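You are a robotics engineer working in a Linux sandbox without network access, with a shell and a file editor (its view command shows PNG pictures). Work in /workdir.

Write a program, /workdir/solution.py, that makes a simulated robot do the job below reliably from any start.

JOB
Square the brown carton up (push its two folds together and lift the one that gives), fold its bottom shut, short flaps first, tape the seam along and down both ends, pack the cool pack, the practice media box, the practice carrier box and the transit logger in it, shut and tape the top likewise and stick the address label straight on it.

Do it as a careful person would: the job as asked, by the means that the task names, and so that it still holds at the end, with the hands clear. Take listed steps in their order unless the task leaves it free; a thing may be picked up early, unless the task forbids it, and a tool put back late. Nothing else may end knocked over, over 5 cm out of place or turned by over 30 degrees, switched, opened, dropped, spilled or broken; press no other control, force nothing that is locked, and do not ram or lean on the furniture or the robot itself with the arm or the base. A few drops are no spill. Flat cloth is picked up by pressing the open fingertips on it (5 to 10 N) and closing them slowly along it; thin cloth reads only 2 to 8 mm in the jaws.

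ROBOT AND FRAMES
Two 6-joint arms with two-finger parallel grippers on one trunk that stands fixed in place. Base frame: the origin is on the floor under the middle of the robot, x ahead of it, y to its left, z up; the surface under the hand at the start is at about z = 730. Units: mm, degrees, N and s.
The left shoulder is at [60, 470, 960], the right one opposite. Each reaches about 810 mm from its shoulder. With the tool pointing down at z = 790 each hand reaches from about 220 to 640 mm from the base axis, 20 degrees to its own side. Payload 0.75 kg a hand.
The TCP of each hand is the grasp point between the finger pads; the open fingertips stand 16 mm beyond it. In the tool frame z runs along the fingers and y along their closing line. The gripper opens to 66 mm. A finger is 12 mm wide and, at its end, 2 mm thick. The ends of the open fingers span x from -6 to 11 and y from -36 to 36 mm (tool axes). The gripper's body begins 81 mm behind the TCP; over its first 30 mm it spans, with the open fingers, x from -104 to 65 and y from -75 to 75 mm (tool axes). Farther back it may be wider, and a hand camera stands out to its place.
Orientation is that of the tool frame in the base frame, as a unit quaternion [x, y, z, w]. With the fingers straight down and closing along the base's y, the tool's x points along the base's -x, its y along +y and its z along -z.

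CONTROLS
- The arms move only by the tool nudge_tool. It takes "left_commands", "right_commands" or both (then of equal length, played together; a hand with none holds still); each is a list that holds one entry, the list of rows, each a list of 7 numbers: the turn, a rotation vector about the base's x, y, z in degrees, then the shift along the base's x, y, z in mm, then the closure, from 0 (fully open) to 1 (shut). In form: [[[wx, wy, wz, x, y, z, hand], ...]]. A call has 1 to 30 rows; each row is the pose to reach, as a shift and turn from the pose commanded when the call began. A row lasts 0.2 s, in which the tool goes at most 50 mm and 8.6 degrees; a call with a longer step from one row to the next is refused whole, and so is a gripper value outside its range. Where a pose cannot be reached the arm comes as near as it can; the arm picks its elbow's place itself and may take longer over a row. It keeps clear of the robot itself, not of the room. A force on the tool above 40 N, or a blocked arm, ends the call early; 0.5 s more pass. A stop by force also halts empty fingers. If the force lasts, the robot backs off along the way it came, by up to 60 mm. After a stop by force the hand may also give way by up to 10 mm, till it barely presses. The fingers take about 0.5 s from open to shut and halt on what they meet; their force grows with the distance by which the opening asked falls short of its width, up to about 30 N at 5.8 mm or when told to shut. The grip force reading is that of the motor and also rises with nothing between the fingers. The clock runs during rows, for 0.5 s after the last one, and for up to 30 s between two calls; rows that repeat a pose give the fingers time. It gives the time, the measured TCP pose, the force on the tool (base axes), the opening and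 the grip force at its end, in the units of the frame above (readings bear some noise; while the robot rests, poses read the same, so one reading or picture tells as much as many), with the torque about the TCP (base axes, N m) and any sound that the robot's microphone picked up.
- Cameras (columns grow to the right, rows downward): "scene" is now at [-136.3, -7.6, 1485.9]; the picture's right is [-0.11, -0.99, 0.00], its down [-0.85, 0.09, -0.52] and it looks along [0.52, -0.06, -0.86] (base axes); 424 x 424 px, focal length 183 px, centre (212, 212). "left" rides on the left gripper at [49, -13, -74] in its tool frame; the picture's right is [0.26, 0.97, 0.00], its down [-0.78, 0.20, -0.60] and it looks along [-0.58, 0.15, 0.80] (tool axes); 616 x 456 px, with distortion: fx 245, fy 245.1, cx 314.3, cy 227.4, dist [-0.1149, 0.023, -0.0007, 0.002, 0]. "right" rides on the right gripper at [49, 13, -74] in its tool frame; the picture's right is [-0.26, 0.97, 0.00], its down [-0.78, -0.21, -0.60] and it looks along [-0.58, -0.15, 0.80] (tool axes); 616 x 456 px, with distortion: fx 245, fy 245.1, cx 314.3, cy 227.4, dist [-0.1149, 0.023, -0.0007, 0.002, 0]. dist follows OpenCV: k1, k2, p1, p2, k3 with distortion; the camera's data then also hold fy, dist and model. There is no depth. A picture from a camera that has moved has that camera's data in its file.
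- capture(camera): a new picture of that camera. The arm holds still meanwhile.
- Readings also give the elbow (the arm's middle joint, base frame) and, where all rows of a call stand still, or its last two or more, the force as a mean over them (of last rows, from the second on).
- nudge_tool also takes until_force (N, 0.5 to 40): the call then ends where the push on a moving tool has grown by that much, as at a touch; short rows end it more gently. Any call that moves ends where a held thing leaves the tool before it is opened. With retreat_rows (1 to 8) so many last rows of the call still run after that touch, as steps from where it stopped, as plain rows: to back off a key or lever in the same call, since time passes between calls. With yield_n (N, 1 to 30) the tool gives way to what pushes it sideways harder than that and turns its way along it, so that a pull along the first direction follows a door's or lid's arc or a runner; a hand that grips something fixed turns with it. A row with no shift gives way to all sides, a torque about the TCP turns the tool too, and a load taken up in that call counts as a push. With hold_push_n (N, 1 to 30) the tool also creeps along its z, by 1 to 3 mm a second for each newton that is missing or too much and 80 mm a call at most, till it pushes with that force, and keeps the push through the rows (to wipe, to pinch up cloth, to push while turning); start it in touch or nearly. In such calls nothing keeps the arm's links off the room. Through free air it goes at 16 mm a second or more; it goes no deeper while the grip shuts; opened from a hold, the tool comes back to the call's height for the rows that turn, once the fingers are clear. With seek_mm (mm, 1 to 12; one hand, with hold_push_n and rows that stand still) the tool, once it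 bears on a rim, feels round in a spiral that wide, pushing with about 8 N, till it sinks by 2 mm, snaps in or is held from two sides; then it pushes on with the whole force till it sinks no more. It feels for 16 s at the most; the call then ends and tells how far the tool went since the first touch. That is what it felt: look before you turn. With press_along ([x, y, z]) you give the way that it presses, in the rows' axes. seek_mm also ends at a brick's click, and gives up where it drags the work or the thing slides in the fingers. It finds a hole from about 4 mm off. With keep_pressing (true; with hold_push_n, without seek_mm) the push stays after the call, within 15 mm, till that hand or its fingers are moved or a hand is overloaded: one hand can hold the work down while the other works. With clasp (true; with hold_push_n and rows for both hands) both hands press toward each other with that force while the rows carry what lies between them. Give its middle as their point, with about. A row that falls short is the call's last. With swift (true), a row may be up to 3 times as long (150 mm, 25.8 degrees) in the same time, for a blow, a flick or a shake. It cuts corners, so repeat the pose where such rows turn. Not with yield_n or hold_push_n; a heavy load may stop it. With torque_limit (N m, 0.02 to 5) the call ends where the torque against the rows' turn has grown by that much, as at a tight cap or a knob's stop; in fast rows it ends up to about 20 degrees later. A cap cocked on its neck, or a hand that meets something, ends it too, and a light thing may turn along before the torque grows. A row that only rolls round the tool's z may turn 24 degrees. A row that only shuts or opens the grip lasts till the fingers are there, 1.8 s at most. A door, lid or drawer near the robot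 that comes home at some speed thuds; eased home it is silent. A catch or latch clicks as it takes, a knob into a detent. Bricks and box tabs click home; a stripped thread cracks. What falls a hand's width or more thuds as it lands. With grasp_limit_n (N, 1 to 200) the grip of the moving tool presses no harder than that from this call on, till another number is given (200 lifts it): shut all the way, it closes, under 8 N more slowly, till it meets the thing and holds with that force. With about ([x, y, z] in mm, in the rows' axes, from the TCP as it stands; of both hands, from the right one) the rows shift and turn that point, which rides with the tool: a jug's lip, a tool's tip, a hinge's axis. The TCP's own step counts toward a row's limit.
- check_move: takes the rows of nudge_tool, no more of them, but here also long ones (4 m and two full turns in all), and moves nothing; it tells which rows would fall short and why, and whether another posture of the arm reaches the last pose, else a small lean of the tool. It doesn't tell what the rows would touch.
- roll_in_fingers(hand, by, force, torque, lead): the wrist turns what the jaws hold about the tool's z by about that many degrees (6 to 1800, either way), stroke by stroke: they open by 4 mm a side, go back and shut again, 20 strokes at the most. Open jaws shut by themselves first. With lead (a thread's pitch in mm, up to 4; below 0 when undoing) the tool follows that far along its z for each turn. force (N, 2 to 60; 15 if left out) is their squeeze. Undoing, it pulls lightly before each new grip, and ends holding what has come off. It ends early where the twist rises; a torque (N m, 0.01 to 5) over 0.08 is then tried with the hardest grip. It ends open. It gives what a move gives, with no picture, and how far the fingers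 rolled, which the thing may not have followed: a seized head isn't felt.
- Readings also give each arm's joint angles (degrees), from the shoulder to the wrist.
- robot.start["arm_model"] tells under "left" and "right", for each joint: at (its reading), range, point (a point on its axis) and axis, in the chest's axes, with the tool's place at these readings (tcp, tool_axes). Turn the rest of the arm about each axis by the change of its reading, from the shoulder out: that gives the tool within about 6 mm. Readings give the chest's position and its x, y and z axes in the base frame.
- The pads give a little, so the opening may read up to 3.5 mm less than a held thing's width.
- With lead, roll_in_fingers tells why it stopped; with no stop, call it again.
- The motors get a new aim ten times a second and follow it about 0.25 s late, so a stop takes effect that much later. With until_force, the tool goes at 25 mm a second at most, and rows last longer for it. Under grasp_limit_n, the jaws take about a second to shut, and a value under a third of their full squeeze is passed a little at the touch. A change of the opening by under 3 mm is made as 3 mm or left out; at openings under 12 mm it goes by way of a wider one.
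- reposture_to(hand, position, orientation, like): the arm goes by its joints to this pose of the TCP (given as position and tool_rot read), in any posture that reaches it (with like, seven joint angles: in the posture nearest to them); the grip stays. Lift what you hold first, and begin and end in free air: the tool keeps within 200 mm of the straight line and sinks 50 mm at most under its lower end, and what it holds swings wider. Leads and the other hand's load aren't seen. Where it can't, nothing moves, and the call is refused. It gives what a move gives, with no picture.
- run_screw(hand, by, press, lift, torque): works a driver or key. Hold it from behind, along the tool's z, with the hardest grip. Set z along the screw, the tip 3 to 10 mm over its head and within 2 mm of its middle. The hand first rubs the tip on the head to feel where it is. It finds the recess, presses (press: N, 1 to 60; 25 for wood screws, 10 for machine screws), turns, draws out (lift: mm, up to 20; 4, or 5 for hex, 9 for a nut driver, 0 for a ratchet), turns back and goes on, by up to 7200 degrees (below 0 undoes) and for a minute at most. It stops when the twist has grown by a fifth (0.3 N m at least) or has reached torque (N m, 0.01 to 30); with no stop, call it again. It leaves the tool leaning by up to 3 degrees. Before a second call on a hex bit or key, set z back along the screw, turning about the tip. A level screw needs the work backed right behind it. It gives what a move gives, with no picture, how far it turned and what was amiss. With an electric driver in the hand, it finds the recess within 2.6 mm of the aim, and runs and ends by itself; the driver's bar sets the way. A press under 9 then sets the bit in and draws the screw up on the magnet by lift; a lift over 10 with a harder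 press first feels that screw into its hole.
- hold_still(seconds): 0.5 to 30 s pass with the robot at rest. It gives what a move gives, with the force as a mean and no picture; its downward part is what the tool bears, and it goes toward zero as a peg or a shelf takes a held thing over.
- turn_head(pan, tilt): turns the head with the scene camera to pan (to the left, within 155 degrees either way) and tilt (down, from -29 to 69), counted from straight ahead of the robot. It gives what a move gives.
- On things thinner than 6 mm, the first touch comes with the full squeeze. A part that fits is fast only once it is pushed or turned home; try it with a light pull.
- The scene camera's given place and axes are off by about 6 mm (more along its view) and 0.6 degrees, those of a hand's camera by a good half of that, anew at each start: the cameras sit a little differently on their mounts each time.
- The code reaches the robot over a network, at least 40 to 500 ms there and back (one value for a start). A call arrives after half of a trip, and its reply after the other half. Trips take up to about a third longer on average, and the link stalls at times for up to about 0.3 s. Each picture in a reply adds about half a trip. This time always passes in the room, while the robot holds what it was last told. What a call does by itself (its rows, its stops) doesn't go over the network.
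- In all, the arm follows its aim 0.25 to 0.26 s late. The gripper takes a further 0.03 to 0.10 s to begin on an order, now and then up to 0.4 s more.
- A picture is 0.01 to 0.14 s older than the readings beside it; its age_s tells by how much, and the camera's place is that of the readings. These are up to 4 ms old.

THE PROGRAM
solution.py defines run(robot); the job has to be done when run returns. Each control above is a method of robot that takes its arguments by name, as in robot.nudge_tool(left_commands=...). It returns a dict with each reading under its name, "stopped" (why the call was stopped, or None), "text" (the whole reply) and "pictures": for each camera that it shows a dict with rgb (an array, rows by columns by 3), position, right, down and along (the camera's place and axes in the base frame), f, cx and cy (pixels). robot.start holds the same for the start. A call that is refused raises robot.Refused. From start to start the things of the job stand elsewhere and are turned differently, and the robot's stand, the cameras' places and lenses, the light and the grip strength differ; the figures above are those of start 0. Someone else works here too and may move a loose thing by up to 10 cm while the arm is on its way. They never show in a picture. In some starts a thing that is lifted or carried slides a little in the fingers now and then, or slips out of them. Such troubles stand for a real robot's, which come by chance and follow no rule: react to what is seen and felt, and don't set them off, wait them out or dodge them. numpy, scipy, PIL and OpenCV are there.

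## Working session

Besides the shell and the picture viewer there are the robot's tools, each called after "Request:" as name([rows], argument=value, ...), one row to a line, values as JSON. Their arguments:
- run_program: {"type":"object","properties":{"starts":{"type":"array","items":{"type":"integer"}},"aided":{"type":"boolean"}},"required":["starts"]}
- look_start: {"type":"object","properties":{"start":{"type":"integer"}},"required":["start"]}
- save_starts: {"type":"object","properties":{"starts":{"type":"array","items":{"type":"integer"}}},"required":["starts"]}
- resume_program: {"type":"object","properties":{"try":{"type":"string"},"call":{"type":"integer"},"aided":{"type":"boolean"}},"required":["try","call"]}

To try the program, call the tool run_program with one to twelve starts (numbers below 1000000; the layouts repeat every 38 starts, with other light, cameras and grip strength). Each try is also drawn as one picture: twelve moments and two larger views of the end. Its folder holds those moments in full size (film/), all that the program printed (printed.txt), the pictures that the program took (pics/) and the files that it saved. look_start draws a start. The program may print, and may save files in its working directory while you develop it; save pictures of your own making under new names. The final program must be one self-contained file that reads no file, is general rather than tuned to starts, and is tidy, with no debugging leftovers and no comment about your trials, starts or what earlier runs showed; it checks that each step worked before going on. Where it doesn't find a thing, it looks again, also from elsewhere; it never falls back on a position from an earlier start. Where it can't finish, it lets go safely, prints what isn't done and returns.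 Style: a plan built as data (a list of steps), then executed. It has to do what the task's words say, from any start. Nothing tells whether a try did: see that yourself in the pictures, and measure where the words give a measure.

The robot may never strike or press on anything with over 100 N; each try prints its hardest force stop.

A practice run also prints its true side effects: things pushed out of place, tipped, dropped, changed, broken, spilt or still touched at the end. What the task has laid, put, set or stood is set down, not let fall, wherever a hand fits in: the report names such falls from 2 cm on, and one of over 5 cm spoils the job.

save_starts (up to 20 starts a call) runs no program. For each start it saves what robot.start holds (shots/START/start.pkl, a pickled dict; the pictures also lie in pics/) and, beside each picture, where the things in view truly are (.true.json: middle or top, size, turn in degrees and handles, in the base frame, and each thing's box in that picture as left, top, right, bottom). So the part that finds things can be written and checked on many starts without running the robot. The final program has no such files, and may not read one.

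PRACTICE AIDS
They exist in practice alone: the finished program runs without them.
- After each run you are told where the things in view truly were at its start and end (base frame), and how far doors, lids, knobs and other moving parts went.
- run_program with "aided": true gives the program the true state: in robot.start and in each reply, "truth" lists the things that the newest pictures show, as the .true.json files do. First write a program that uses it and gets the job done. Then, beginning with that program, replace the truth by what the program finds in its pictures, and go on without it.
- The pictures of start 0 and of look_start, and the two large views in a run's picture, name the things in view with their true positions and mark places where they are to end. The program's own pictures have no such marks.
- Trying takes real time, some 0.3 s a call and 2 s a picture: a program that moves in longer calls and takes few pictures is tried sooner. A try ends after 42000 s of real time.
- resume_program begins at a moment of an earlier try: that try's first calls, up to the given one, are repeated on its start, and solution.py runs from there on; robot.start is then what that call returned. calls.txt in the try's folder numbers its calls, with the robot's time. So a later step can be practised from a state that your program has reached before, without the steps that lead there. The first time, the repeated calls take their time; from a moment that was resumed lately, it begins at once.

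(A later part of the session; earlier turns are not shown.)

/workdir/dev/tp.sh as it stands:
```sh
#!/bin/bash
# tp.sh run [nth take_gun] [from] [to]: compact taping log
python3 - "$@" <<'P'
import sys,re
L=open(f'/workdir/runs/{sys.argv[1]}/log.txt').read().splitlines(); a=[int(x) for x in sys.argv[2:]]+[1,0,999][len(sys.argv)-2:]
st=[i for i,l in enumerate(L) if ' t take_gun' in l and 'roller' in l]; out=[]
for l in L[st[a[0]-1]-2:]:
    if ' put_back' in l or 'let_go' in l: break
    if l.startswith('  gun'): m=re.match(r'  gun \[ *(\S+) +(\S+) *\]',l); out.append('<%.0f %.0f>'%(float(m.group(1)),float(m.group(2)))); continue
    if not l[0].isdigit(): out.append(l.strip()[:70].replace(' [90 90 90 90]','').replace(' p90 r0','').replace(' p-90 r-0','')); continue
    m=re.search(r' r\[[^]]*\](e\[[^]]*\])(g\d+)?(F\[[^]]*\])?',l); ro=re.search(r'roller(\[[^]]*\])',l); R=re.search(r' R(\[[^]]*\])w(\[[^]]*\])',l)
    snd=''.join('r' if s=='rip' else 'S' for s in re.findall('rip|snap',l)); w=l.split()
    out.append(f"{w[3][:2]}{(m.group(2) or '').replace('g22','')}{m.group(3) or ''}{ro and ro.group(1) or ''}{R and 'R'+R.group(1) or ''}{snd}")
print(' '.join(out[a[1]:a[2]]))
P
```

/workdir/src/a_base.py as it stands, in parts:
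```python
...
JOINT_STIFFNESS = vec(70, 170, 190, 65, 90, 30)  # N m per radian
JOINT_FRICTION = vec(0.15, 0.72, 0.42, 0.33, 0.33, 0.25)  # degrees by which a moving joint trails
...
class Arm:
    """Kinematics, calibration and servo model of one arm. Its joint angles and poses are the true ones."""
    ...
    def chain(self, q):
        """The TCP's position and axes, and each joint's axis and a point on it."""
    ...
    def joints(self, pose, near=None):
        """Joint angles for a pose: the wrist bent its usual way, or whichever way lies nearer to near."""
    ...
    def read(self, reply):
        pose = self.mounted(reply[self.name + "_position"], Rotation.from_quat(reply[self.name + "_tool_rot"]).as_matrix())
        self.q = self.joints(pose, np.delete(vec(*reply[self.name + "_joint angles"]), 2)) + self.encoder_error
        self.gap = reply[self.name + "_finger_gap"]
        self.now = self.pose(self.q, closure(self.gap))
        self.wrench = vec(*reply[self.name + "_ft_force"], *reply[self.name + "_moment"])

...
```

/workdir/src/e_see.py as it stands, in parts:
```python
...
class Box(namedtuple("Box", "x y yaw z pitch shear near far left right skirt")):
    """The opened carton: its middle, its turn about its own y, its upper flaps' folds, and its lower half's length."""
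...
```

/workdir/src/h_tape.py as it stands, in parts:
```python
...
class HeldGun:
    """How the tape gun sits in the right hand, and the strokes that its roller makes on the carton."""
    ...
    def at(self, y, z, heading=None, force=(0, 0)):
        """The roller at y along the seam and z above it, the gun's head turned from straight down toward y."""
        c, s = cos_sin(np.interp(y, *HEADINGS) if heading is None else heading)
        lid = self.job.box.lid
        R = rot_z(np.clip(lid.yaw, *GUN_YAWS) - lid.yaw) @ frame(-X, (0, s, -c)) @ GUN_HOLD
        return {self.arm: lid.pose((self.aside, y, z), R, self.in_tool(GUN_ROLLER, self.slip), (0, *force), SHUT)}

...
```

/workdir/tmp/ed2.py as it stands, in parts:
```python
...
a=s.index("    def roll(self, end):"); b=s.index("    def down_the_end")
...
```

```bash
cd /workdir && for s in 11 15; do grep -m1 -B5 -A3 "STOP.*40 N" runs/098_start$s/log.txt | sed 's/ l\[[^]]*\]e\[[^]]*\]g*[0-9]*//; s/ p90.*//; s/stopped in.*//' | cut -c1-170; done; grep -A1 "^32[3-8]" runs/098_start11/calls.txt | head -0; python3 - <<'E'
import glob
for f in sorted(glob.glob('/workdir/src/[a-z]_*.py')): exec(open(f).read())
np.set_printoptions(precision=0,suppress=True)
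class J: pass
job=J(); job.rig=J(); a=job.rig.right=Arm('right'); job.box=Box(402,-120,16,126,0,0,90,90,90,90,126); g=HeldGun(job)
for p in ((-141,-50),(-101,12),(0,12),(108,12),(132,1,-56),(120,-45,-56)):
    q=a.joints(g.at(*p)[a]); P,_,ax,pv=a.chain(q); Jm=np.hstack([np.cross(ax,P-pv)/1000,ax]); print(p,q,abs(np.linalg.inv(Jm)[:3]*np.radians(JOINT_FRICTION)*JOINT_STIFFNESS).sum(1))
E
```

```text
  gun [-0.5  4.5] [3 15 2] T[-3 -1 7 0 5]
319 480 m roll:1549F[7 -4 24]b[0 7 -6 0 1 7] r[24 195 172]e[-2 1 -9]g23b[4 3 6 -7 8 2]  roller[-3 96 5] R[0 94 13]w[0 6] T[408 -118 17 126]
321 483 m down_the_end:1568F[7 -4 25]b[0 7 -6 0 1 7] r[19 228 153]e[-8 6 -21]g22b[4 3 6 -7 8 2] rip roller[-13 129 -12] R[-10 150 -19]w[0 -2] T[408 -118 17 126]
323 489 m down_the_end:1569F[6 -4 24]b[0 7 -6 0 1 7] r[24 278 126]e[-3 -2 2]g22b[4 3 6 -7 8 2]  roller[-5 133 1] R[-2 151 -12]w[0 -2] T[408 -118 17 126]
326 492 s down_the_end:1570F[6 -4 24]b[0 7 -6 0 1 7] r[27 282 120]e[0 1 -5]g22b[-1 1 11 -12 0 0]  roller[1 132 -2] 
  STOP 327 
!! 
328 494 m let_go:1849b[0 7 -6 0 1 7] r[50 251 87]e[17 -21 0]g22b[-1 1 11 -12 0 0]  roller[12 100 -30] 
  STOP 329 
  gun [-0.5  2. ] [1 7 2] T[-3 -1 9 -1 2]
329 424 m roll:1549F[0 1 23] r[26 188 178]e[-1 3 -7]g22 rip roller[-3 99 8] R[-4 97 12]w[-1 3] T[408 -118 17 126]
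331 427 m down_the_end:1568F[-1 2 23] r[20 222 159]e[-6 8 -19]g22  roller[-11 131 -10] R[-9 139 -12]w[0 0] T[408 -118 17 126]
333 433 m down_the_end:1569F[0 1 24] r[25 275 133]e[-1 0 3]g22  roller[-1 136 1] R[0 142 -3]w[0 0] T[408 -118 17 126]
335 434 s down_the_end:1570F[0 2 23] r[26 275 131]e[-1 1 1]g22  roller[-1 133 2] 
  STOP 336 
!! 
337 436 m let_go:1849 r[41 254 94]e[10 -13 0]g22 rip roller[4 111 -31] 
338 438 m let_go:1850 r[23 251 66]e[17 -18 -37]g22F[6 31 -13]  roller[-20 101 -48] 
(-141, -50) [  30.   -7.  140. -159.   41.  -12.] [12.  9. 11.]
(-101, 12) [  39.  -13.  132. -135.   33.  -35.] [12. 11. 10.]
(0, 12) [  61.    1.  115. -109.   49.  -66.] [ 8. 12.  8.]
(108, 12) [  77.   30.   76.  -94.   64. -106.] [ 5. 16.  6.]
(132, 1, -56) [  82.   54.   44.  -91.   69. -139.] [ 5. 30.  5.]
(120, -45, -56) [  81.   53.   54.  -94.   69. -129.] [ 5. 24.  5.]
```

```bash
cd /workdir && grep "bare" runs/098_start4/log.txt; dev/tp.sh 098_start4 1 0 20; dev/tp.sh 098_start4 3 4 9;  dev/tp.sh 098_start4 3 -7; grep -h "  gun" runs/098_start{4,9,12}/log.txt | awk 'NR%14==2' | cut -c1-60
```

```text
  bare [(-102, 0), (-90, 0)]
  bare [(-102, 0), (-78, 0)]
<-1 1> tag20[-143 -301 -60] tag20[48 -363 216] tag20[4 -147 60] <7 0> upg20[5 -141 -45]R[12 -141 -43] upg20[-1 -141 -52] upg20[-2 -119 -50]R[5 -126 -50]r upg20[-4 -117 -11]R[2 -129 -13]rr tag20[-1 -126 25] lag20[0 -125 27]R[9 -133 27] lag20[-1 -100 24]R[8 -107 23] <8 2> lag20[-1 -100 20]R[6 -101 22] lag20[-1 -100 20] lag20[1 -97 13]R[4 -93 15]r <7 2> rog20[0 -91 13]R[7 -89 16]r <7 2> rog20[1 -73 14]R[8 -72 16]
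<-0 1> upg20[4 -141 -44]R[8 -143 -40] upg20[0 -142 -51] upg20[1 -125 -51]R[3 -129 -48]r upg21[-3 -121 -13]R[1 -130 -11]rr
dog20[0 132 2] dog21[4 113 0]R[-6 125 -12]r dog21[4 113 0]R[-6 125 -12] dog21[4 112 -57]R[-6 126 -69]rr cug21[3 119 -54]S cug20[1 -147 57] tag20[1 -148 57]
  gun [6.8 0. ] [0 0 -22] T[1 4 9 10 -2]
  gun [6. 1.] [2 3 -20] T[3 3 10 9 1]
  gun [-1.2  0.5] [0 2 4] T[-3 2 8 0 0]
  gun [-1.2  0. ] [-3 0 4] T[-2 1 9 0 0]
  gun [10.8  1.5] [-1 5 -35] T[7 0 6 11 0]
```

```bash
cd /workdir && wc -l src/*.py && cat src/g_carton.py
```

```text
  277 src/a_base.py
  138 src/c_cal.py
  159 src/d_rig.py
  305 src/e_see.py
  251 src/f_job.py
  333 src/g_carton.py
  222 src/h_tape.py
  120 src/i_label.py
    9 src/mk.py
   73 src/z_plan.py
 1887 total


# ---------------------------------------------------------------- opening the flat carton

def sliding_way(job):
    """Places through which the flat carton gets to its spot without brushing the tape gun."""
    start = job.places[FLAT]
    gun = job.places[GUN].world(np.vstack([disc(124, 27, 5, 53)[0], skin((-62, 0, 5), (70, 11, 5))]))
    way = [start]
    for share in np.linspace(0, 1, 7)[1:]:
        place = start.toward(job.flat_spot, share)
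        while FLAT.blocks(place)[0].gap(gun) < 8:
            place = place._replace(y=place.y + 3)
        way.append(place)
    return way


def slide_flat(job):
    rig = job.rig

    def hands(place, start, z, press=0.0, drag=0.0):
        station = {}
        for arm, along in zip(rig.arms, (78, -130)):
            spot = (np.clip(0.5 * (390 - start.world((0, along, 0))[0]), -35, 50), along, z)
            x, y, _ = max((end.world(spot) - arm.shoulder for end in (start, job.flat_spot)), key=norm)
            R = rot_z(bearing(y, x) - start.yaw / 2) @ rot_y(-np.clip((np.hypot(x, y) - 535) / 3.5, 6, 28)) @ DOWN
            onward = unit(job.flat_spot.world(spot) - start.world(spot)) @ place.R
            station[arm] = place.tip(spot, R, onward * drag - Z * press)
        return station

    for _ in range(4):
        clear_room(job)
        start = job.approach(FLAT, lambda place: hands(place, place, 85))
        if start.distance(job.flat_spot) < 16:
            return
        way = sliding_way(job)
        rig.move(hands(start, start, 28), speed=20)
        rig.move(hands(start, start, 10, 4), speed=6)
        rig.move(*(hands(place, start, 10, 4, 3) for place in way), speed=9, turn=2.5)
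        rig.move(hands(way[-1], start, 85), speed=15)
        job.places[FLAT] = way[-1]
        job.find(FLAT, *rig.arms)
    raise Trouble("the flat carton does not follow the fingers")


def buckle(job):
    """Push the folds together and lift the right one. Gives the carton's place and where the folds' fingers stood."""
    rig, (left, right) = job.rig, job.rig.arms

    def hands(flat, left_tip, right_tip, left_force=ZERO, right_force=ZERO):
        return {left: flat.tip(left_tip, sideways(left, 22), left_force), right: flat.tip(right_tip, sideways(right, 0), right_force)}

    def tips():
        return [flat.local(arm.now.tip) * (0, 1, 1) for arm in rig.arms]

    flat = job.approach(FLAT, *(lambda flat, z=z: hands(flat, (0, 126, z), (0, -280, z)) for z in (85, 22)))
    if flat.distance(job.flat_spot) > 25:
        raise Trouble("the flat carton is off its spot")
    rig.move(hands(flat, (0, 126, 0), (0, -280, -3), (0, 0, -5)), speed=5)
    pin, heel = tips()
    if max(pin[2], heel[2]) > 7:
        raise Trouble("a finger came down on the carton")
    rig.move(hands(flat, pin, heel + Z * 4, (0, 0, -8)))
    heel[1] = pin[1] - 388

    def squeeze(push, lift=0, press=0):
        return hands(flat, pin, heel + (0, lift ** 2 / 500, lift), (0, -0.7 * push, -10), (0, push, -press))

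    rig.move(squeeze(3, 4), squeeze(4, press=5), squeeze(8, press=4), speed=3.5)
    heel = tips()[1]
    push = min(16 + 1.5 * job.attempt, 21)
    rig.move(squeeze(8, 18), speed=3)
    span = np.subtract(*tips())[1]
    rig.move(squeeze(push, 18), speed=4, hold=3)
    rig.move(squeeze(push, 45), squeeze(14, 68), speed=3.5)
    if span - np.subtract(*tips())[1] < 12.5:
        rig.move(squeeze(3, 4), hands(flat, pin + (0, 5, 15), heel + (0, -12, 15)), speed=8)
        raise Trouble("neither fold gave")
    return flat, pin, heel


def square_up(job):
    """Open the carton, and bend it as far past square as it goes, for it springs back."""
    rig, (left, right) = job.rig, job.rig.arms
    slide_flat(job)
    flat, pin, heel = buckle(job)

    def fold(angle):
        c, s = cos_sin(angle)
        return heel + (0, 150 * (1 - c), 150 * s - 0.1 * min(angle, 84))

    def one_finger(point, twist=90, force=ZERO):
        return {right: flat.tip(point, rot_z(twist - 90) @ rot_x(21) @ DOWN, force, finger=-1)}

    rig.move({left: flat.tip(pin, sideways(left, 28), (0, -1, -5)), right: flat.tip(fold(38), sideways(right, 0), (0, 2, 0))}, speed=8)
    rig.move(*({right: flat.tip(fold(angle), sideways(right, 0), (0, 1, 0))} for angle in (45, 55, 65, 75, 84)), speed=12)
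    rig.settle(right)
    del job.places[FLAT]
    job.box = Box(*flat.world((-20, pin[1] - 121, 0))[:2], flat.yaw, HALF_WIDTH, -90, 0, 0, 0, 0, 0, ON_FLAPS)
    corner = fold(84) - X * 34
    rig.move(*(one_finger(corner + Y * 12 * (1 - cos_sin(twist)[0]), twist) for twist in (0, 22, 45, 67, 90)), turn=5)
    rig.settle(right)
    rig.move(one_finger(corner + (0, 12, -8), force=(0, 0, -4)), speed=3)
    rig.move(*({left: flat.tip(pin + step, sideways(left, 28))} for step in ((0, 12, 8), (0, 70, 80), (0, 180, 200))), speed=20)
    shift = flat.local(right.now.tip - right.now.R[:, 1] * 34) - fold(85)
    rig.move(*(one_finger(fold(angle) + shift, force=(0, 1, -np.clip((138 - angle) / 6, 0, 5)))
               for angle in np.linspace(85, 138, 8)), speed=8)
    rig.move(*(one_finger(fold(angle) + shift + step) for angle, step in ((125, Z * 8), (95, (0, -15, 25)), (90, (0, -80, 40)))),
             speed=12)
    if abs(job.see_box(shear=6).shear) > 25:
        raise Trouble("the carton sprang back out of square")


# ---------------------------------------------------------------- carrying the carton between the hands

def clasp(arm, middle, turn, tilt, gap=0.0, force=0.0, spot=ZERO, roll=0.0, spin=0.0, grip=OPEN):
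    """Fingertips against an end wall of the carton, which is turned by turn about its middle."""
    R = turn @ rot_y(roll) @ sideways(arm, 90 - tilt) @ rot_z(spin)
    inward = -arm.side * turn[:, 1]
    edge = np.clip(29 * R[:, 0] @ inward, -5, 5)
    return middle.pose(turn @ spot - inward * (HALF_LENGTH + gap), R, vec(edge, 0, FINGER), inward * force, grip)


def raised(place, by):
    return place._replace(z=place.z + by)


def stand_up(job):
    """Turn the lying carton so that its bottom flaps point up."""
    rig, (left, right) = job.rig, job.rig.arms

    def hands(middle, angle, gap=0.0, force=7.0):
        shared = dict(middle=middle, turn=rot_y(angle), gap=gap, force=0 if gap else force, spot=Z * 26)
        return {left: clasp(left, tilt=16, roll=-45, **shared),
                right: clasp(right, tilt=16 * (1 - angle / 45), roll=45, spin=180, **shared)}

    start = job.approach(None, lambda box: hands(raised(box.middle, 80), 0, 60), lambda box: hands(box.middle, 0, 25), shear=4).middle
    end = job.folding_spot._replace(z=ON_FLAPS)
    rig.move(hands(start, 0), speed=6)
    rig.move(hands(raised(start, 30), 0), speed=10)
    rig.move(*(hands(raised(end, 50), angle) for angle in range(0, 91, 15)), hands(raised(end, 12), 90), speed=14, turn=5)
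    rig.move(hands(raised(end, -3), 90), speed=4)
    rig.move(hands(end, 90, 25), hands(raised(end, 120), 90, 90), speed=15)
    job.box = job.box._replace(**end._asdict(), pitch=0)
    job.see_box(shear=4)


def slide_box(job, spot, within):
    """Slide the standing carton to a spot."""
    rig = job.rig

    def hands(middle, gap=0.0):
        return {arm: clasp(arm, middle, rot_z(job.box.shear), tilt, gap, 0 if gap else 6, Z * 33, spin=180)
                for arm, tilt in zip(rig.arms, (16, 26))}

    for _ in range(3):
        if job.box.middle.distance(spot) < within:
            return
        start = job.approach(None, lambda box: hands(raised(box.middle, 70), 55), lambda box: hands(box.middle, 22)).middle
        end = spot._replace(z=start.z)
        rig.move(hands(start), speed=6)
        rig.move(hands(raised(start, 3)), hands(raised(end, 3)), speed=8, turn=2)
        rig.move(hands(end), speed=5)
        rig.move(hands(end, 25), hands(raised(end, 70), 55), speed=15)
        job.box = job.box._replace(**end._asdict())
        job.see_box()
    if job.box.middle.distance(spot) > 2 * within:
        raise Trouble("the carton does not slide to its spot")


def turn_over(job):
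    """Set the carton on its taped bottom: the left hand turns it, the shut right one is the pivot."""
    rig, (left, right) = job.rig, job.rig.arms

    def hands(middle, angle, gap=0.0):
        force, turn = 0 if gap else 7, rot_y(-angle) @ rot_z(job.box.shear)
        pivot = turn @ (0, -HALF_LENGTH, -19) + Y * HALF_LENGTH
        return {left: clasp(left, middle, turn, 14 * cos_sin(angle)[0], gap, force, Z * -19),
                right: clasp(right, middle, np.eye(3), 14, gap, force, pivot, spin=180, grip=SHUT)}

    start = job.approach(None, lambda box: hands(raised(box.middle, 100), 0, 70), lambda box: hands(box.middle, 0, 25)).middle
    end = job.folding_spot._replace(z=ON_BOTTOM)
    high = end._replace(z=180)
    rig.move(hands(start, 0), speed=6)
    rig.move(hands(raised(start, 40), 0), hands(high, 0), speed=10, turn=2)
    rig.move(*(hands(high, angle) for angle in range(15, 181, 15)), turn=5)
    rig.move(hands(raised(end, 15), 180), speed=10)
    rig.move(hands(raised(end, -2), 180), speed=4)
    rig.move(hands(raised(end, 4), 180, 25), hands(raised(end, 160), 180, 70), speed=15)
    job.box = Box(*end, 0, -job.box.shear, 0, 0, 0, 0, ON_BOTTOM)
    job.see_box()


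# ---------------------------------------------------------------- the flaps

LOCKING = 19  # from this fold on, a long flap keeps the short ones down


def inspect(job):
    """Look at the carton from both ends. Flaps are taken to be folded no farther than the pictures prove."""
    job.travel({arm: job.box.lid.tip((0, 185 * arm.side, 55), sideways(arm, 80)) for arm in job.rig.arms})
    views, free = job.rig.look("scene", *job.rig.arms), dict.fromkeys(FLAPS, 24)
    box, agreement = job.box.fitted(views, **free)
    if agreement < 0.9:
        raise Trouble("the carton does not stand as it should")
    least, _ = box._replace(near=min(box.near, 0), far=min(box.far, 0)).fitted(views, x=0, y=0, yaw=0, near=16, far=16)
    job.box = box._replace(**{flap: min(getattr(box, flap), getattr(least, flap), 90) for flap in FLAPS})
    return views


def spread_flaps(job):
    """Bend the long flaps outward, to let the hand in."""
    rig = job.rig

    def hands(box, angle, back=0.0, up=0.0):
        c, s = cos_sin(angle)
        station = {}
        for arm in rig.arms:
            mirror = vec(-arm.side, 1, 1)
            outward = vec(c, 0, -s) * mirror
            point = vec(75 + 55 * s, 0, 55 * c + up) * mirror - outward * (back + 4)
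            R = rot_y(arm.side * (12 - angle / 10)) @ sideways(arm, 40)
            station[arm] = box.rim.tip(point, R, ZERO if back else outward * 4.5, SHUT)
        return station

    box = job.approach(None, lambda box: hands(box, 0, 16, 70))
    rig.move(hands(box, 0, 16), speed=25)
    rig.settle(*rig.arms)
    rig.move(*(hands(box, angle) for angle in (0, 15, 30, 45)), speed=8)
    rig.move(hands(box, 5, 10), hands(box, 0, 12, 70), speed=15)
    job.box = box._replace(near=-14, far=-14)
    inspect(job)
    if max(job.box.near, job.box.far) > -6:
        raise Trouble("the long flaps do not stay apart")


def fold_short_flaps(job):
    rig = job.rig

    def hands(box, angle, out=0.0, up=0.0):
        radius = np.interp(angle, (30, 60, 90, 120), (55, 52, 42, 36)) + up
        lean = np.interp(angle, (0, 30, 60, 90, 120), (78, 55, 30, 22, 18))
        c, s = cos_sin(angle)
        off = out + 3 + 5 * abs(cos_sin(angle + lean)[0])
        push = 0 if out else (40 + 1.5 * angle) / radius
        return {arm: box.rim.tip((0, arm.side * (110 - radius * s + off * c), radius * c + off * s - 3.75), sideways(arm, lean),
                                 -push * vec(0, arm.side * c, s)) for arm in rig.arms}

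    slide_box(job, job.folding_spot, 30)
    box = job.approach(None, lambda box: hands(box, 0, 60, 20), lambda box: hands(box, 0, 22), shear=3, near=8, far=8)
    rig.move(*(hands(box, angle) for angle in range(0, 91, 10)), speed=8, turn=4)
    rig.move(hands(box, 108), speed=4)
    rig.move(hands(box, 90), hands(box, 60), hands(box, 45, 20), hands(box, 40, 50, 80), speed=15)
    job.box = box._replace(left=50, right=50, shear=np.clip(box.shear, -2.4, 2.4))
    inspect(job)
    if min(job.box.left, job.box.right) < 33:
        raise Trouble("the short flaps do not stay folded")


def on_long_flap(box, side, angle, y, R, radius=56.0, off=0.0, press=0.0, finger=0):
    """Fingertips on the outside of the near (-1) or far (1) long flap, bending it to the angle, or off it."""
    c, s = cos_sin(angle)
    outward = vec(side * c, 0, s)
    point = vec(side * (77 - radius * s), y, radius * c) + outward * (3 + off)
    force = ZERO if off else -outward * min(45 + 2.9 * angle, 226) / radius - Z * press
    return box.rim.tip(point, R, force, OPEN if finger else SHUT, finger)


def fold_far_flap(job):
    """Both hands hold the short flaps down while the right one rolls the far flap over them; the left one creases it."""
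    rig, (left, right) = job.rig, job.rig.arms

    def near_hand(box, point, lean=55, force=ZERO):
        return {left: box.rim.tip(point, rot_z(-14) @ sideways(left, lean), force)}

    def far_hand(box, point, roll=0, force=ZERO):
        return {right: box.rim.tip(point, rot_y(-min(1.1 * roll, 22)) @ sideways(right, 52) @ rot_z(-roll), force, finger=-1)}

    def astride(box, y, z):
        near, far = (55 * cos_sin(min(fold, 0))[1] for fold in (box.near, box.far))
        return {**near_hand(box, (near - 74, y, z + 5)), **far_hand(box, (34 - far, -y, z))}

    def crease(angle, radius=56, **contact):
        return {left: on_long_flap(box, 1, angle, 25, sideways(left, 12), radius, finger=-1, **contact)}

    if job.box.far > LOCKING:
        return
    slide_box(job, job.folding_spot, 35)
    box = job.approach(None, lambda box: astride(box, 120, 110), near=8, far=8)
    rig.move(astride(box, 84, 50), speed=20)
    rig.move({**near_hand(box, (-74, 84, 26)), **far_hand(box, (25, -86, 22))}, speed=8)
    rig.settle(left, right, tries=2)
    rig.move({**near_hand(box, (-74, 84, -8), force=(0, 0, -10)), **far_hand(box, (25, -86, -8), 0, (0, 0, -11))}, speed=8)
    rig.move(*(far_hand(box, (25, -86, -8), roll, (-roll / 30, 0, -11)) for roll in (20, 40, 57)), turn=4)
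    rig.move(near_hand(box, (-70, 84, 90), 40), crease(45, off=35), speed=15)
    rig.move(crease(45, off=12), speed=12)
    rig.settle(left)
    rig.move(crease(45), crease(60, press=1.5), speed=6)
    rig.bear_down(left)
    rig.move(*(far_hand(box, (x, -86, -8), roll, (0, 0, -1)) for x, roll in ((20, 40), (18, 18))), turn=4)
    rig.move(far_hand(box, (14, -90, 8), 18), far_hand(box, (5, -140, 16), 18), speed=6)
    rig.move({**crease(75, 54, press=2), **far_hand(box, (5, -160, 25), 18)}, crease(90, 52, press=5), speed=6)
    rig.move(crease(70, 54), crease(45, off=5), near_hand(box, (5, 45, 90), 25), speed=12)
    job.box = box._replace(far=47, left=88, right=88)
    inspect(job)
    if job.box.far <= LOCKING:
        raise Trouble("the far flap does not stay over the short ones")


def fold_near_flap(job):
    """The left hand holds the far flap and with it the carton down, the right one folds."""
    rig, (left, right) = job.rig, job.rig.arms

    def hand(arm, box, angle, **contact):
        return {arm: on_long_flap(box, arm.side, angle, 30 * arm.side, sideways(arm, 28), **contact)}

    def hands(box, off):
        return {**hand(left, box, box.far, off=off), **hand(right, box, box.near, off=off + 8)}

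    def sweep(arm, start, press):
        return [hand(arm, box, angle, radius=62 - angle / 9, press=press * (angle == 90)) for angle in np.linspace(start, 90, 6)]

    slide_box(job, job.folding_spot, 40)
    box = job.approach(None, lambda box: {arm: pose.shifted(Z * 40) for arm, pose in hands(box, 20).items()}, near=6, far=6)
    rig.move(hands(box, 12), speed=15)
    rig.settle(left, right, tries=2)
    rig.move(*sweep(left, box.far, 6), *sweep(right, box.near, 3), speed=7)
    rig.move(*({**hand(left, box, angle, off=off), **hand(right, box, angle, off=off)} for angle, off in ((70, 0), (45, 8), (30, 50))),
             speed=12)
    job.box = box._replace(near=47, far=47)
    inspect(job)
    if min(job.box.near, job.box.far) < 38:
        raise Trouble("the long flaps spring back too far")
```

```bash
cd /workdir && cat src/d_rig.py src/z_plan.py
```

```text
# ---------------------------------------------------------------- the robot

ROOM = Place(0, 0, 0)
TABLE_TOP = Block(ROOM, (0, -999, -99), (999, 999, 0))
STAND_PLATE = Block(ROOM, (-999, -595, 30), (180, 595, 103))


class Rig:
    """Moves the arms and takes pictures. A station is a dict that gives a Pose for each arm that is to move."""

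    def __init__(self, robot):
        self.robot = robot
        self.left, self.right = self.arms = Arm("left"), Arm("right")
        self.cameras = {arm: Camera(arm.name, arm) for arm in self.arms}
        self.cameras["scene"] = Camera("scene")
        self.heard = ""
        self.reply = None
        self.read(robot.start)
        for arm in self.arms:
            arm.find_aim()
            arm.start_afresh(OPEN)

    def read(self, reply):
        self.reply = reply
        self.heard += "".join(f" {value}" for key, value in reply.items() if "sound" in key or "heard" in key)
        for arm in self.arms:
            arm.read(reply)

    def look(self, *cameras):
        cameras = [self.cameras[key] for key in cameras]
        return [View(camera, self.robot.capture(camera=camera.name)["pictures"][camera.name]) for camera in cameras]

    def play(self, track, **options):
        """Send a track (for each row, each arm's aim and closure) to the robot."""
        while track:
            origin = {arm: arm.pose(arm.aim) for arm in track[0]}
            last, rows, sent = dict(origin), {arm: [] for arm in origin}, []
            while track and len(sent) < 30:
                poses = {arm: arm.pose(*order) for arm, order in track[0].items()}
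                if any(norm(pose.p - last[arm].p) > 49 or norm(turn_of(pose.R @ last[arm].R.T)) > 8.4
                       for arm, pose in poses.items()):
                    track.insert(0, {arm: ((arm.aim + aim) / 2, grip) for arm, (aim, grip) in track[0].items()})
                    continue
                for arm, pose in poses.items():
                    row = (*turn_of(pose.R @ origin[arm].R.T), *(pose.p - origin[arm].p), pose.grip)
                    rows[arm].append([float(value) for value in row])
                    arm.aim = track[0][arm][0]
                last = poses
                sent.append(track.pop(0))
            self.read(self.robot.nudge_tool(**{arm.name + "_commands": [rows[arm]] for arm in rows}, **options))
            stopped = self.reply["stopped"] or ""
            if stopped or "short by" in self.reply["text"]:
                for arm in self.arms:
                    arm.find_aim()
                losers = [arm for arm in self.arms if len(arm.carried) and f"{arm.name} hand): the held thing left" in stopped]
                for arm in losers:
                    arm.load, arm.carried = NO_LOAD
                if "the held thing left" in stopped and not losers:
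                    done = np.argmin([sum(norm(aim - arm.aim) for arm, (aim, _) in row.items()) for row in sent])
                    track = sent[done:] + track
                    continue
                if stopped or track or max(norm(arm.pose(arm.aim).p - last[arm].p) for arm in rows) > 15:
                    for arm in self.arms:
                        arm.start_afresh(arm.goal.grip)
                    raise Trouble(stopped.split(";")[0].split(" (the")[0] or "a pose was out of reach")

    def move(self, *stations, speed=30.0, turn=6.0, hold=0, **options):
        """Go through the stations on straight lines, at speed mm and turn degrees a row at the most."""
        arms = [arm for arm in self.arms if any(arm in station for station in stations)]
        track = []
        for station in stations:
            legs = {arm: (arm.goal, station.get(arm, arm.goal)) for arm in arms}
            turns = {arm: turn_of(b.R @ a.R.T) for arm, (a, b) in legs.items()}
            rows = max(max(norm(b.p - a.p + 1.2 * (b.force - a.force)) / speed, norm(turns[arm]) / turn)
                       for arm, (a, b) in legs.items())
            for share in np.linspace(0, 1, int(rows + 0.999) + 1 + (rows < 0.001))[1:]:
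                track.append({})
                for arm, (a, b) in legs.items():
                    pose = Pose(a.p + (b.p - a.p) * share, rotation(turns[arm] * share) @ a.R,
                                a.grip if b.grip is None else b.grip, a.force + (b.force - a.force) * share,
                                b.lever if b.force.any() else a.lever)
                    track[-1][arm] = arm.command(arm.joints(pose, arm.goal_q), pose)
        self.play(track + track[-1:] * hold, **options)

    def settle(self, *arms, within=2.0, tries=3):
        """Take up what the soft joints have left of the last move. For hands in free air only."""
        for _ in range(tries):
            row = {}
            for arm in arms:
                if arm.miss() > within:
                    miss = np.clip(arm.goal_q - arm.q, -2, 2)
                    miss *= abs(miss) > 0.07
                    arm.bias = np.clip(arm.bias + miss, -2, 2)
                    arm.slack = np.where(miss * arm.slack < 0, 0.6 * np.sign(miss), arm.slack)
                    row[arm] = arm.command(arm.goal_q, arm.goal)
            if not row:
                return
            self.play([row])

    def bear_down(self, arm):
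        """Press harder till the hand is as low as it should be. Gives what it still lacks."""
        for _ in range(3):
            lack = arm.now.p[2] - arm.goal.p[2]
            if lack > 3.5:
                self.move({arm: arm.goal._replace(force=arm.goal.force - Z * min(0.5 * lack, 2.5))})
        return arm.now.p[2] - arm.goal.p[2]

    def route(self, arm, end, obstacles):
        """A way through joint space to end that keeps the hand off the obstacles and off the other hand."""
        other = self.arms[arm is self.left]
        other_hand = other.surface(other.goal)[::5]

        def clearance(q):
            points = arm.surface(arm.pose(q))
            between = np.linalg.norm(points[::5, None] - other_hand, axis=2).min() - 45
            gaps = between, STAND_PLATE.gap(points) - 25, *(block.gap(points) for block in [TABLE_TOP, *obstacles])
            return np.minimum(gaps, 30)

        def raised(q, by):
            return q - vec(0, by, 0, 0, 0, 0)

        def worst(way):
            return min((clearance(q) - enough).min()
                       for a, b in zip(way, way[1:]) for q in np.linspace(a, b, int(abs(a - b).max() / 7) + 3))

        start = arm.goal_q
        enough = np.minimum(clearance(start), clearance(end)) - 3
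        rated = []
        for first, last in ((0, 0), (0, 12), (12, 0), (12, 12), (0, 25), (25, 0), (25, 25), (40, 40)):
            way = [start, raised(start, first), raised(end, last), end]
            rated.append((worst(way), way))
            if rated[-1][0] >= 0:
                break
        return max(rated, key=lambda entry: entry[0])[1]

    def travel(self, station, obstacles, speed=42.0, turn=7.5):
        """Go to a station through joint space, round the obstacles."""
        ways = {}
        for arm, pose in station.items():
            way = self.route(arm, arm.joints(pose), obstacles)
            way = np.vstack([np.linspace(a, b, 25) for a, b in zip(way, way[1:])])
            poses = [arm.pose(q) for q in way]
            steps = [max(norm(a.p - b.p) / speed, norm(turn_of(a.R @ b.R.T)) / turn, abs(change).max() / 10, 1e-6)
                     for a, b, change in zip(poses, poses[1:], np.diff(way, axis=0))]
            ways[arm] = way, np.cumsum([0, *steps])
            arm.bias = arm.bias * 0.5
        rows = int(max(marks[-1] for _, marks in ways.values())) + 2
        pace = np.cumsum([min(1, 0.35 * min(row + 1, rows + 1 - row)) for row in range(rows + 1)])
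        track = [{} for _ in pace]
        for arm, (way, marks) in ways.items():
            grip = arm.goal.grip if station[arm].grip is None else station[arm].grip
            for row, share in zip(track, pace / pace[-1]):
                q = vec(*(np.interp(share * marks[-1], marks, joint) for joint in way.T))
                row[arm] = arm.command(q, arm.pose(q, grip))
        self.play(track)
        for arm in station:
            arm.refine_aim()


# ---------------------------------------------------------------- the plan

def stand_back(job):
    job.park(*job.rig.arms)


Step = namedtuple("Step", "name action arguments tries", defaults=((), 3))
PLAN = [
    Step("calibrate and find the things", survey),
    Step("square the carton up", square_up, tries=5),
    Step("stand it bottom up", stand_up),
    Step("fold the short bottom flaps", fold_short_flaps),
    Step("fold the far bottom flap", fold_far_flap),
    Step("fold the near bottom flap", fold_near_flap),
    Step("tape the bottom", tape_seam),
    Step("turn the carton over", turn_over),
    Step("spread the top flaps", spread_flaps),
    Step("pack the cool pack", pack, (COOL_PACK, 50, 7, 0, -14)),
    Step("pack the practice media box", pack, (MEDIA_BOX, -55, 7, 25, 15)),
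    Step("pack the practice carrier box", pack, (CARRIER_BOX, 50, 7 + COOL_PACK.height, 0, -14)),
    Step("pack the transit logger", pack, (LOGGER, -52, 7 + MEDIA_BOX.height, 25, 12)),
    Step("fold the short top flaps", fold_short_flaps),
    Step("fold the far top flap", fold_far_flap),
    Step("fold the near top flap", fold_near_flap),
    Step("tape the top", tape_seam),
    Step("stick the address label on", stick_label),
    Step("smooth the label down", smooth_label, tries=2),
    Step("take the hands clear", stand_back),
]


def let_go(job):
    """Put down what the hands hold and take them clear of the work."""
    rig = job.rig
    for arm, (thing, place, pose) in list(job.held.items()):
        if not len(arm.carried) or thing is not LABEL and arm.gap < 8:
            x, y, _ = ZERO if thing is LABEL else arm.now.p - pose.p
            job.places[thing] = place._replace(x=place.x + x, y=place.y + y)
            arm.load, arm.carried = NO_LOAD
            del job.held[arm]
    grips = {arm: SHUT if arm in job.held else min(arm.goal.grip, closure(arm.gap + 12)) for arm in rig.arms}
    rig.move({arm: arm.now.gripping(grips[arm]) for arm in rig.arms}, speed=8)
    rig.move({arm: arm.goal.shifted(Z * 8 - arm.goal.R[:, 2] * 25) for arm in rig.arms}, speed=8)
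    rig.move({arm: arm.goal.shifted(Z * np.clip(1000 - arm.goal.p[2], 0, 90) + Y * 25 * arm.side) for arm in rig.arms}, speed=15)
    for arm, (thing, *_) in list(job.held.items()):
        if thing is not LABEL:
            put_back(job, arm)
    job.park(*rig.arms)


def perform(job, step):
    for job.attempt in range(step.tries):
        try:
            step.action(job, *step.arguments)
            return True
        except (Trouble, job.rig.robot.Refused) as trouble:
            print(f"{step.name}: {trouble}")
        try:
            let_go(job)
        except (Trouble, job.rig.robot.Refused) as trouble:
            print(f"letting go: {trouble}")
    return False


def run(robot):
    job = Job(robot)
    for index, step in enumerate(PLAN):
        if not perform(job, step):
            print("Not done:", "; ".join(step.name for step in PLAN[index:]))
            return
    print("Done.")
```

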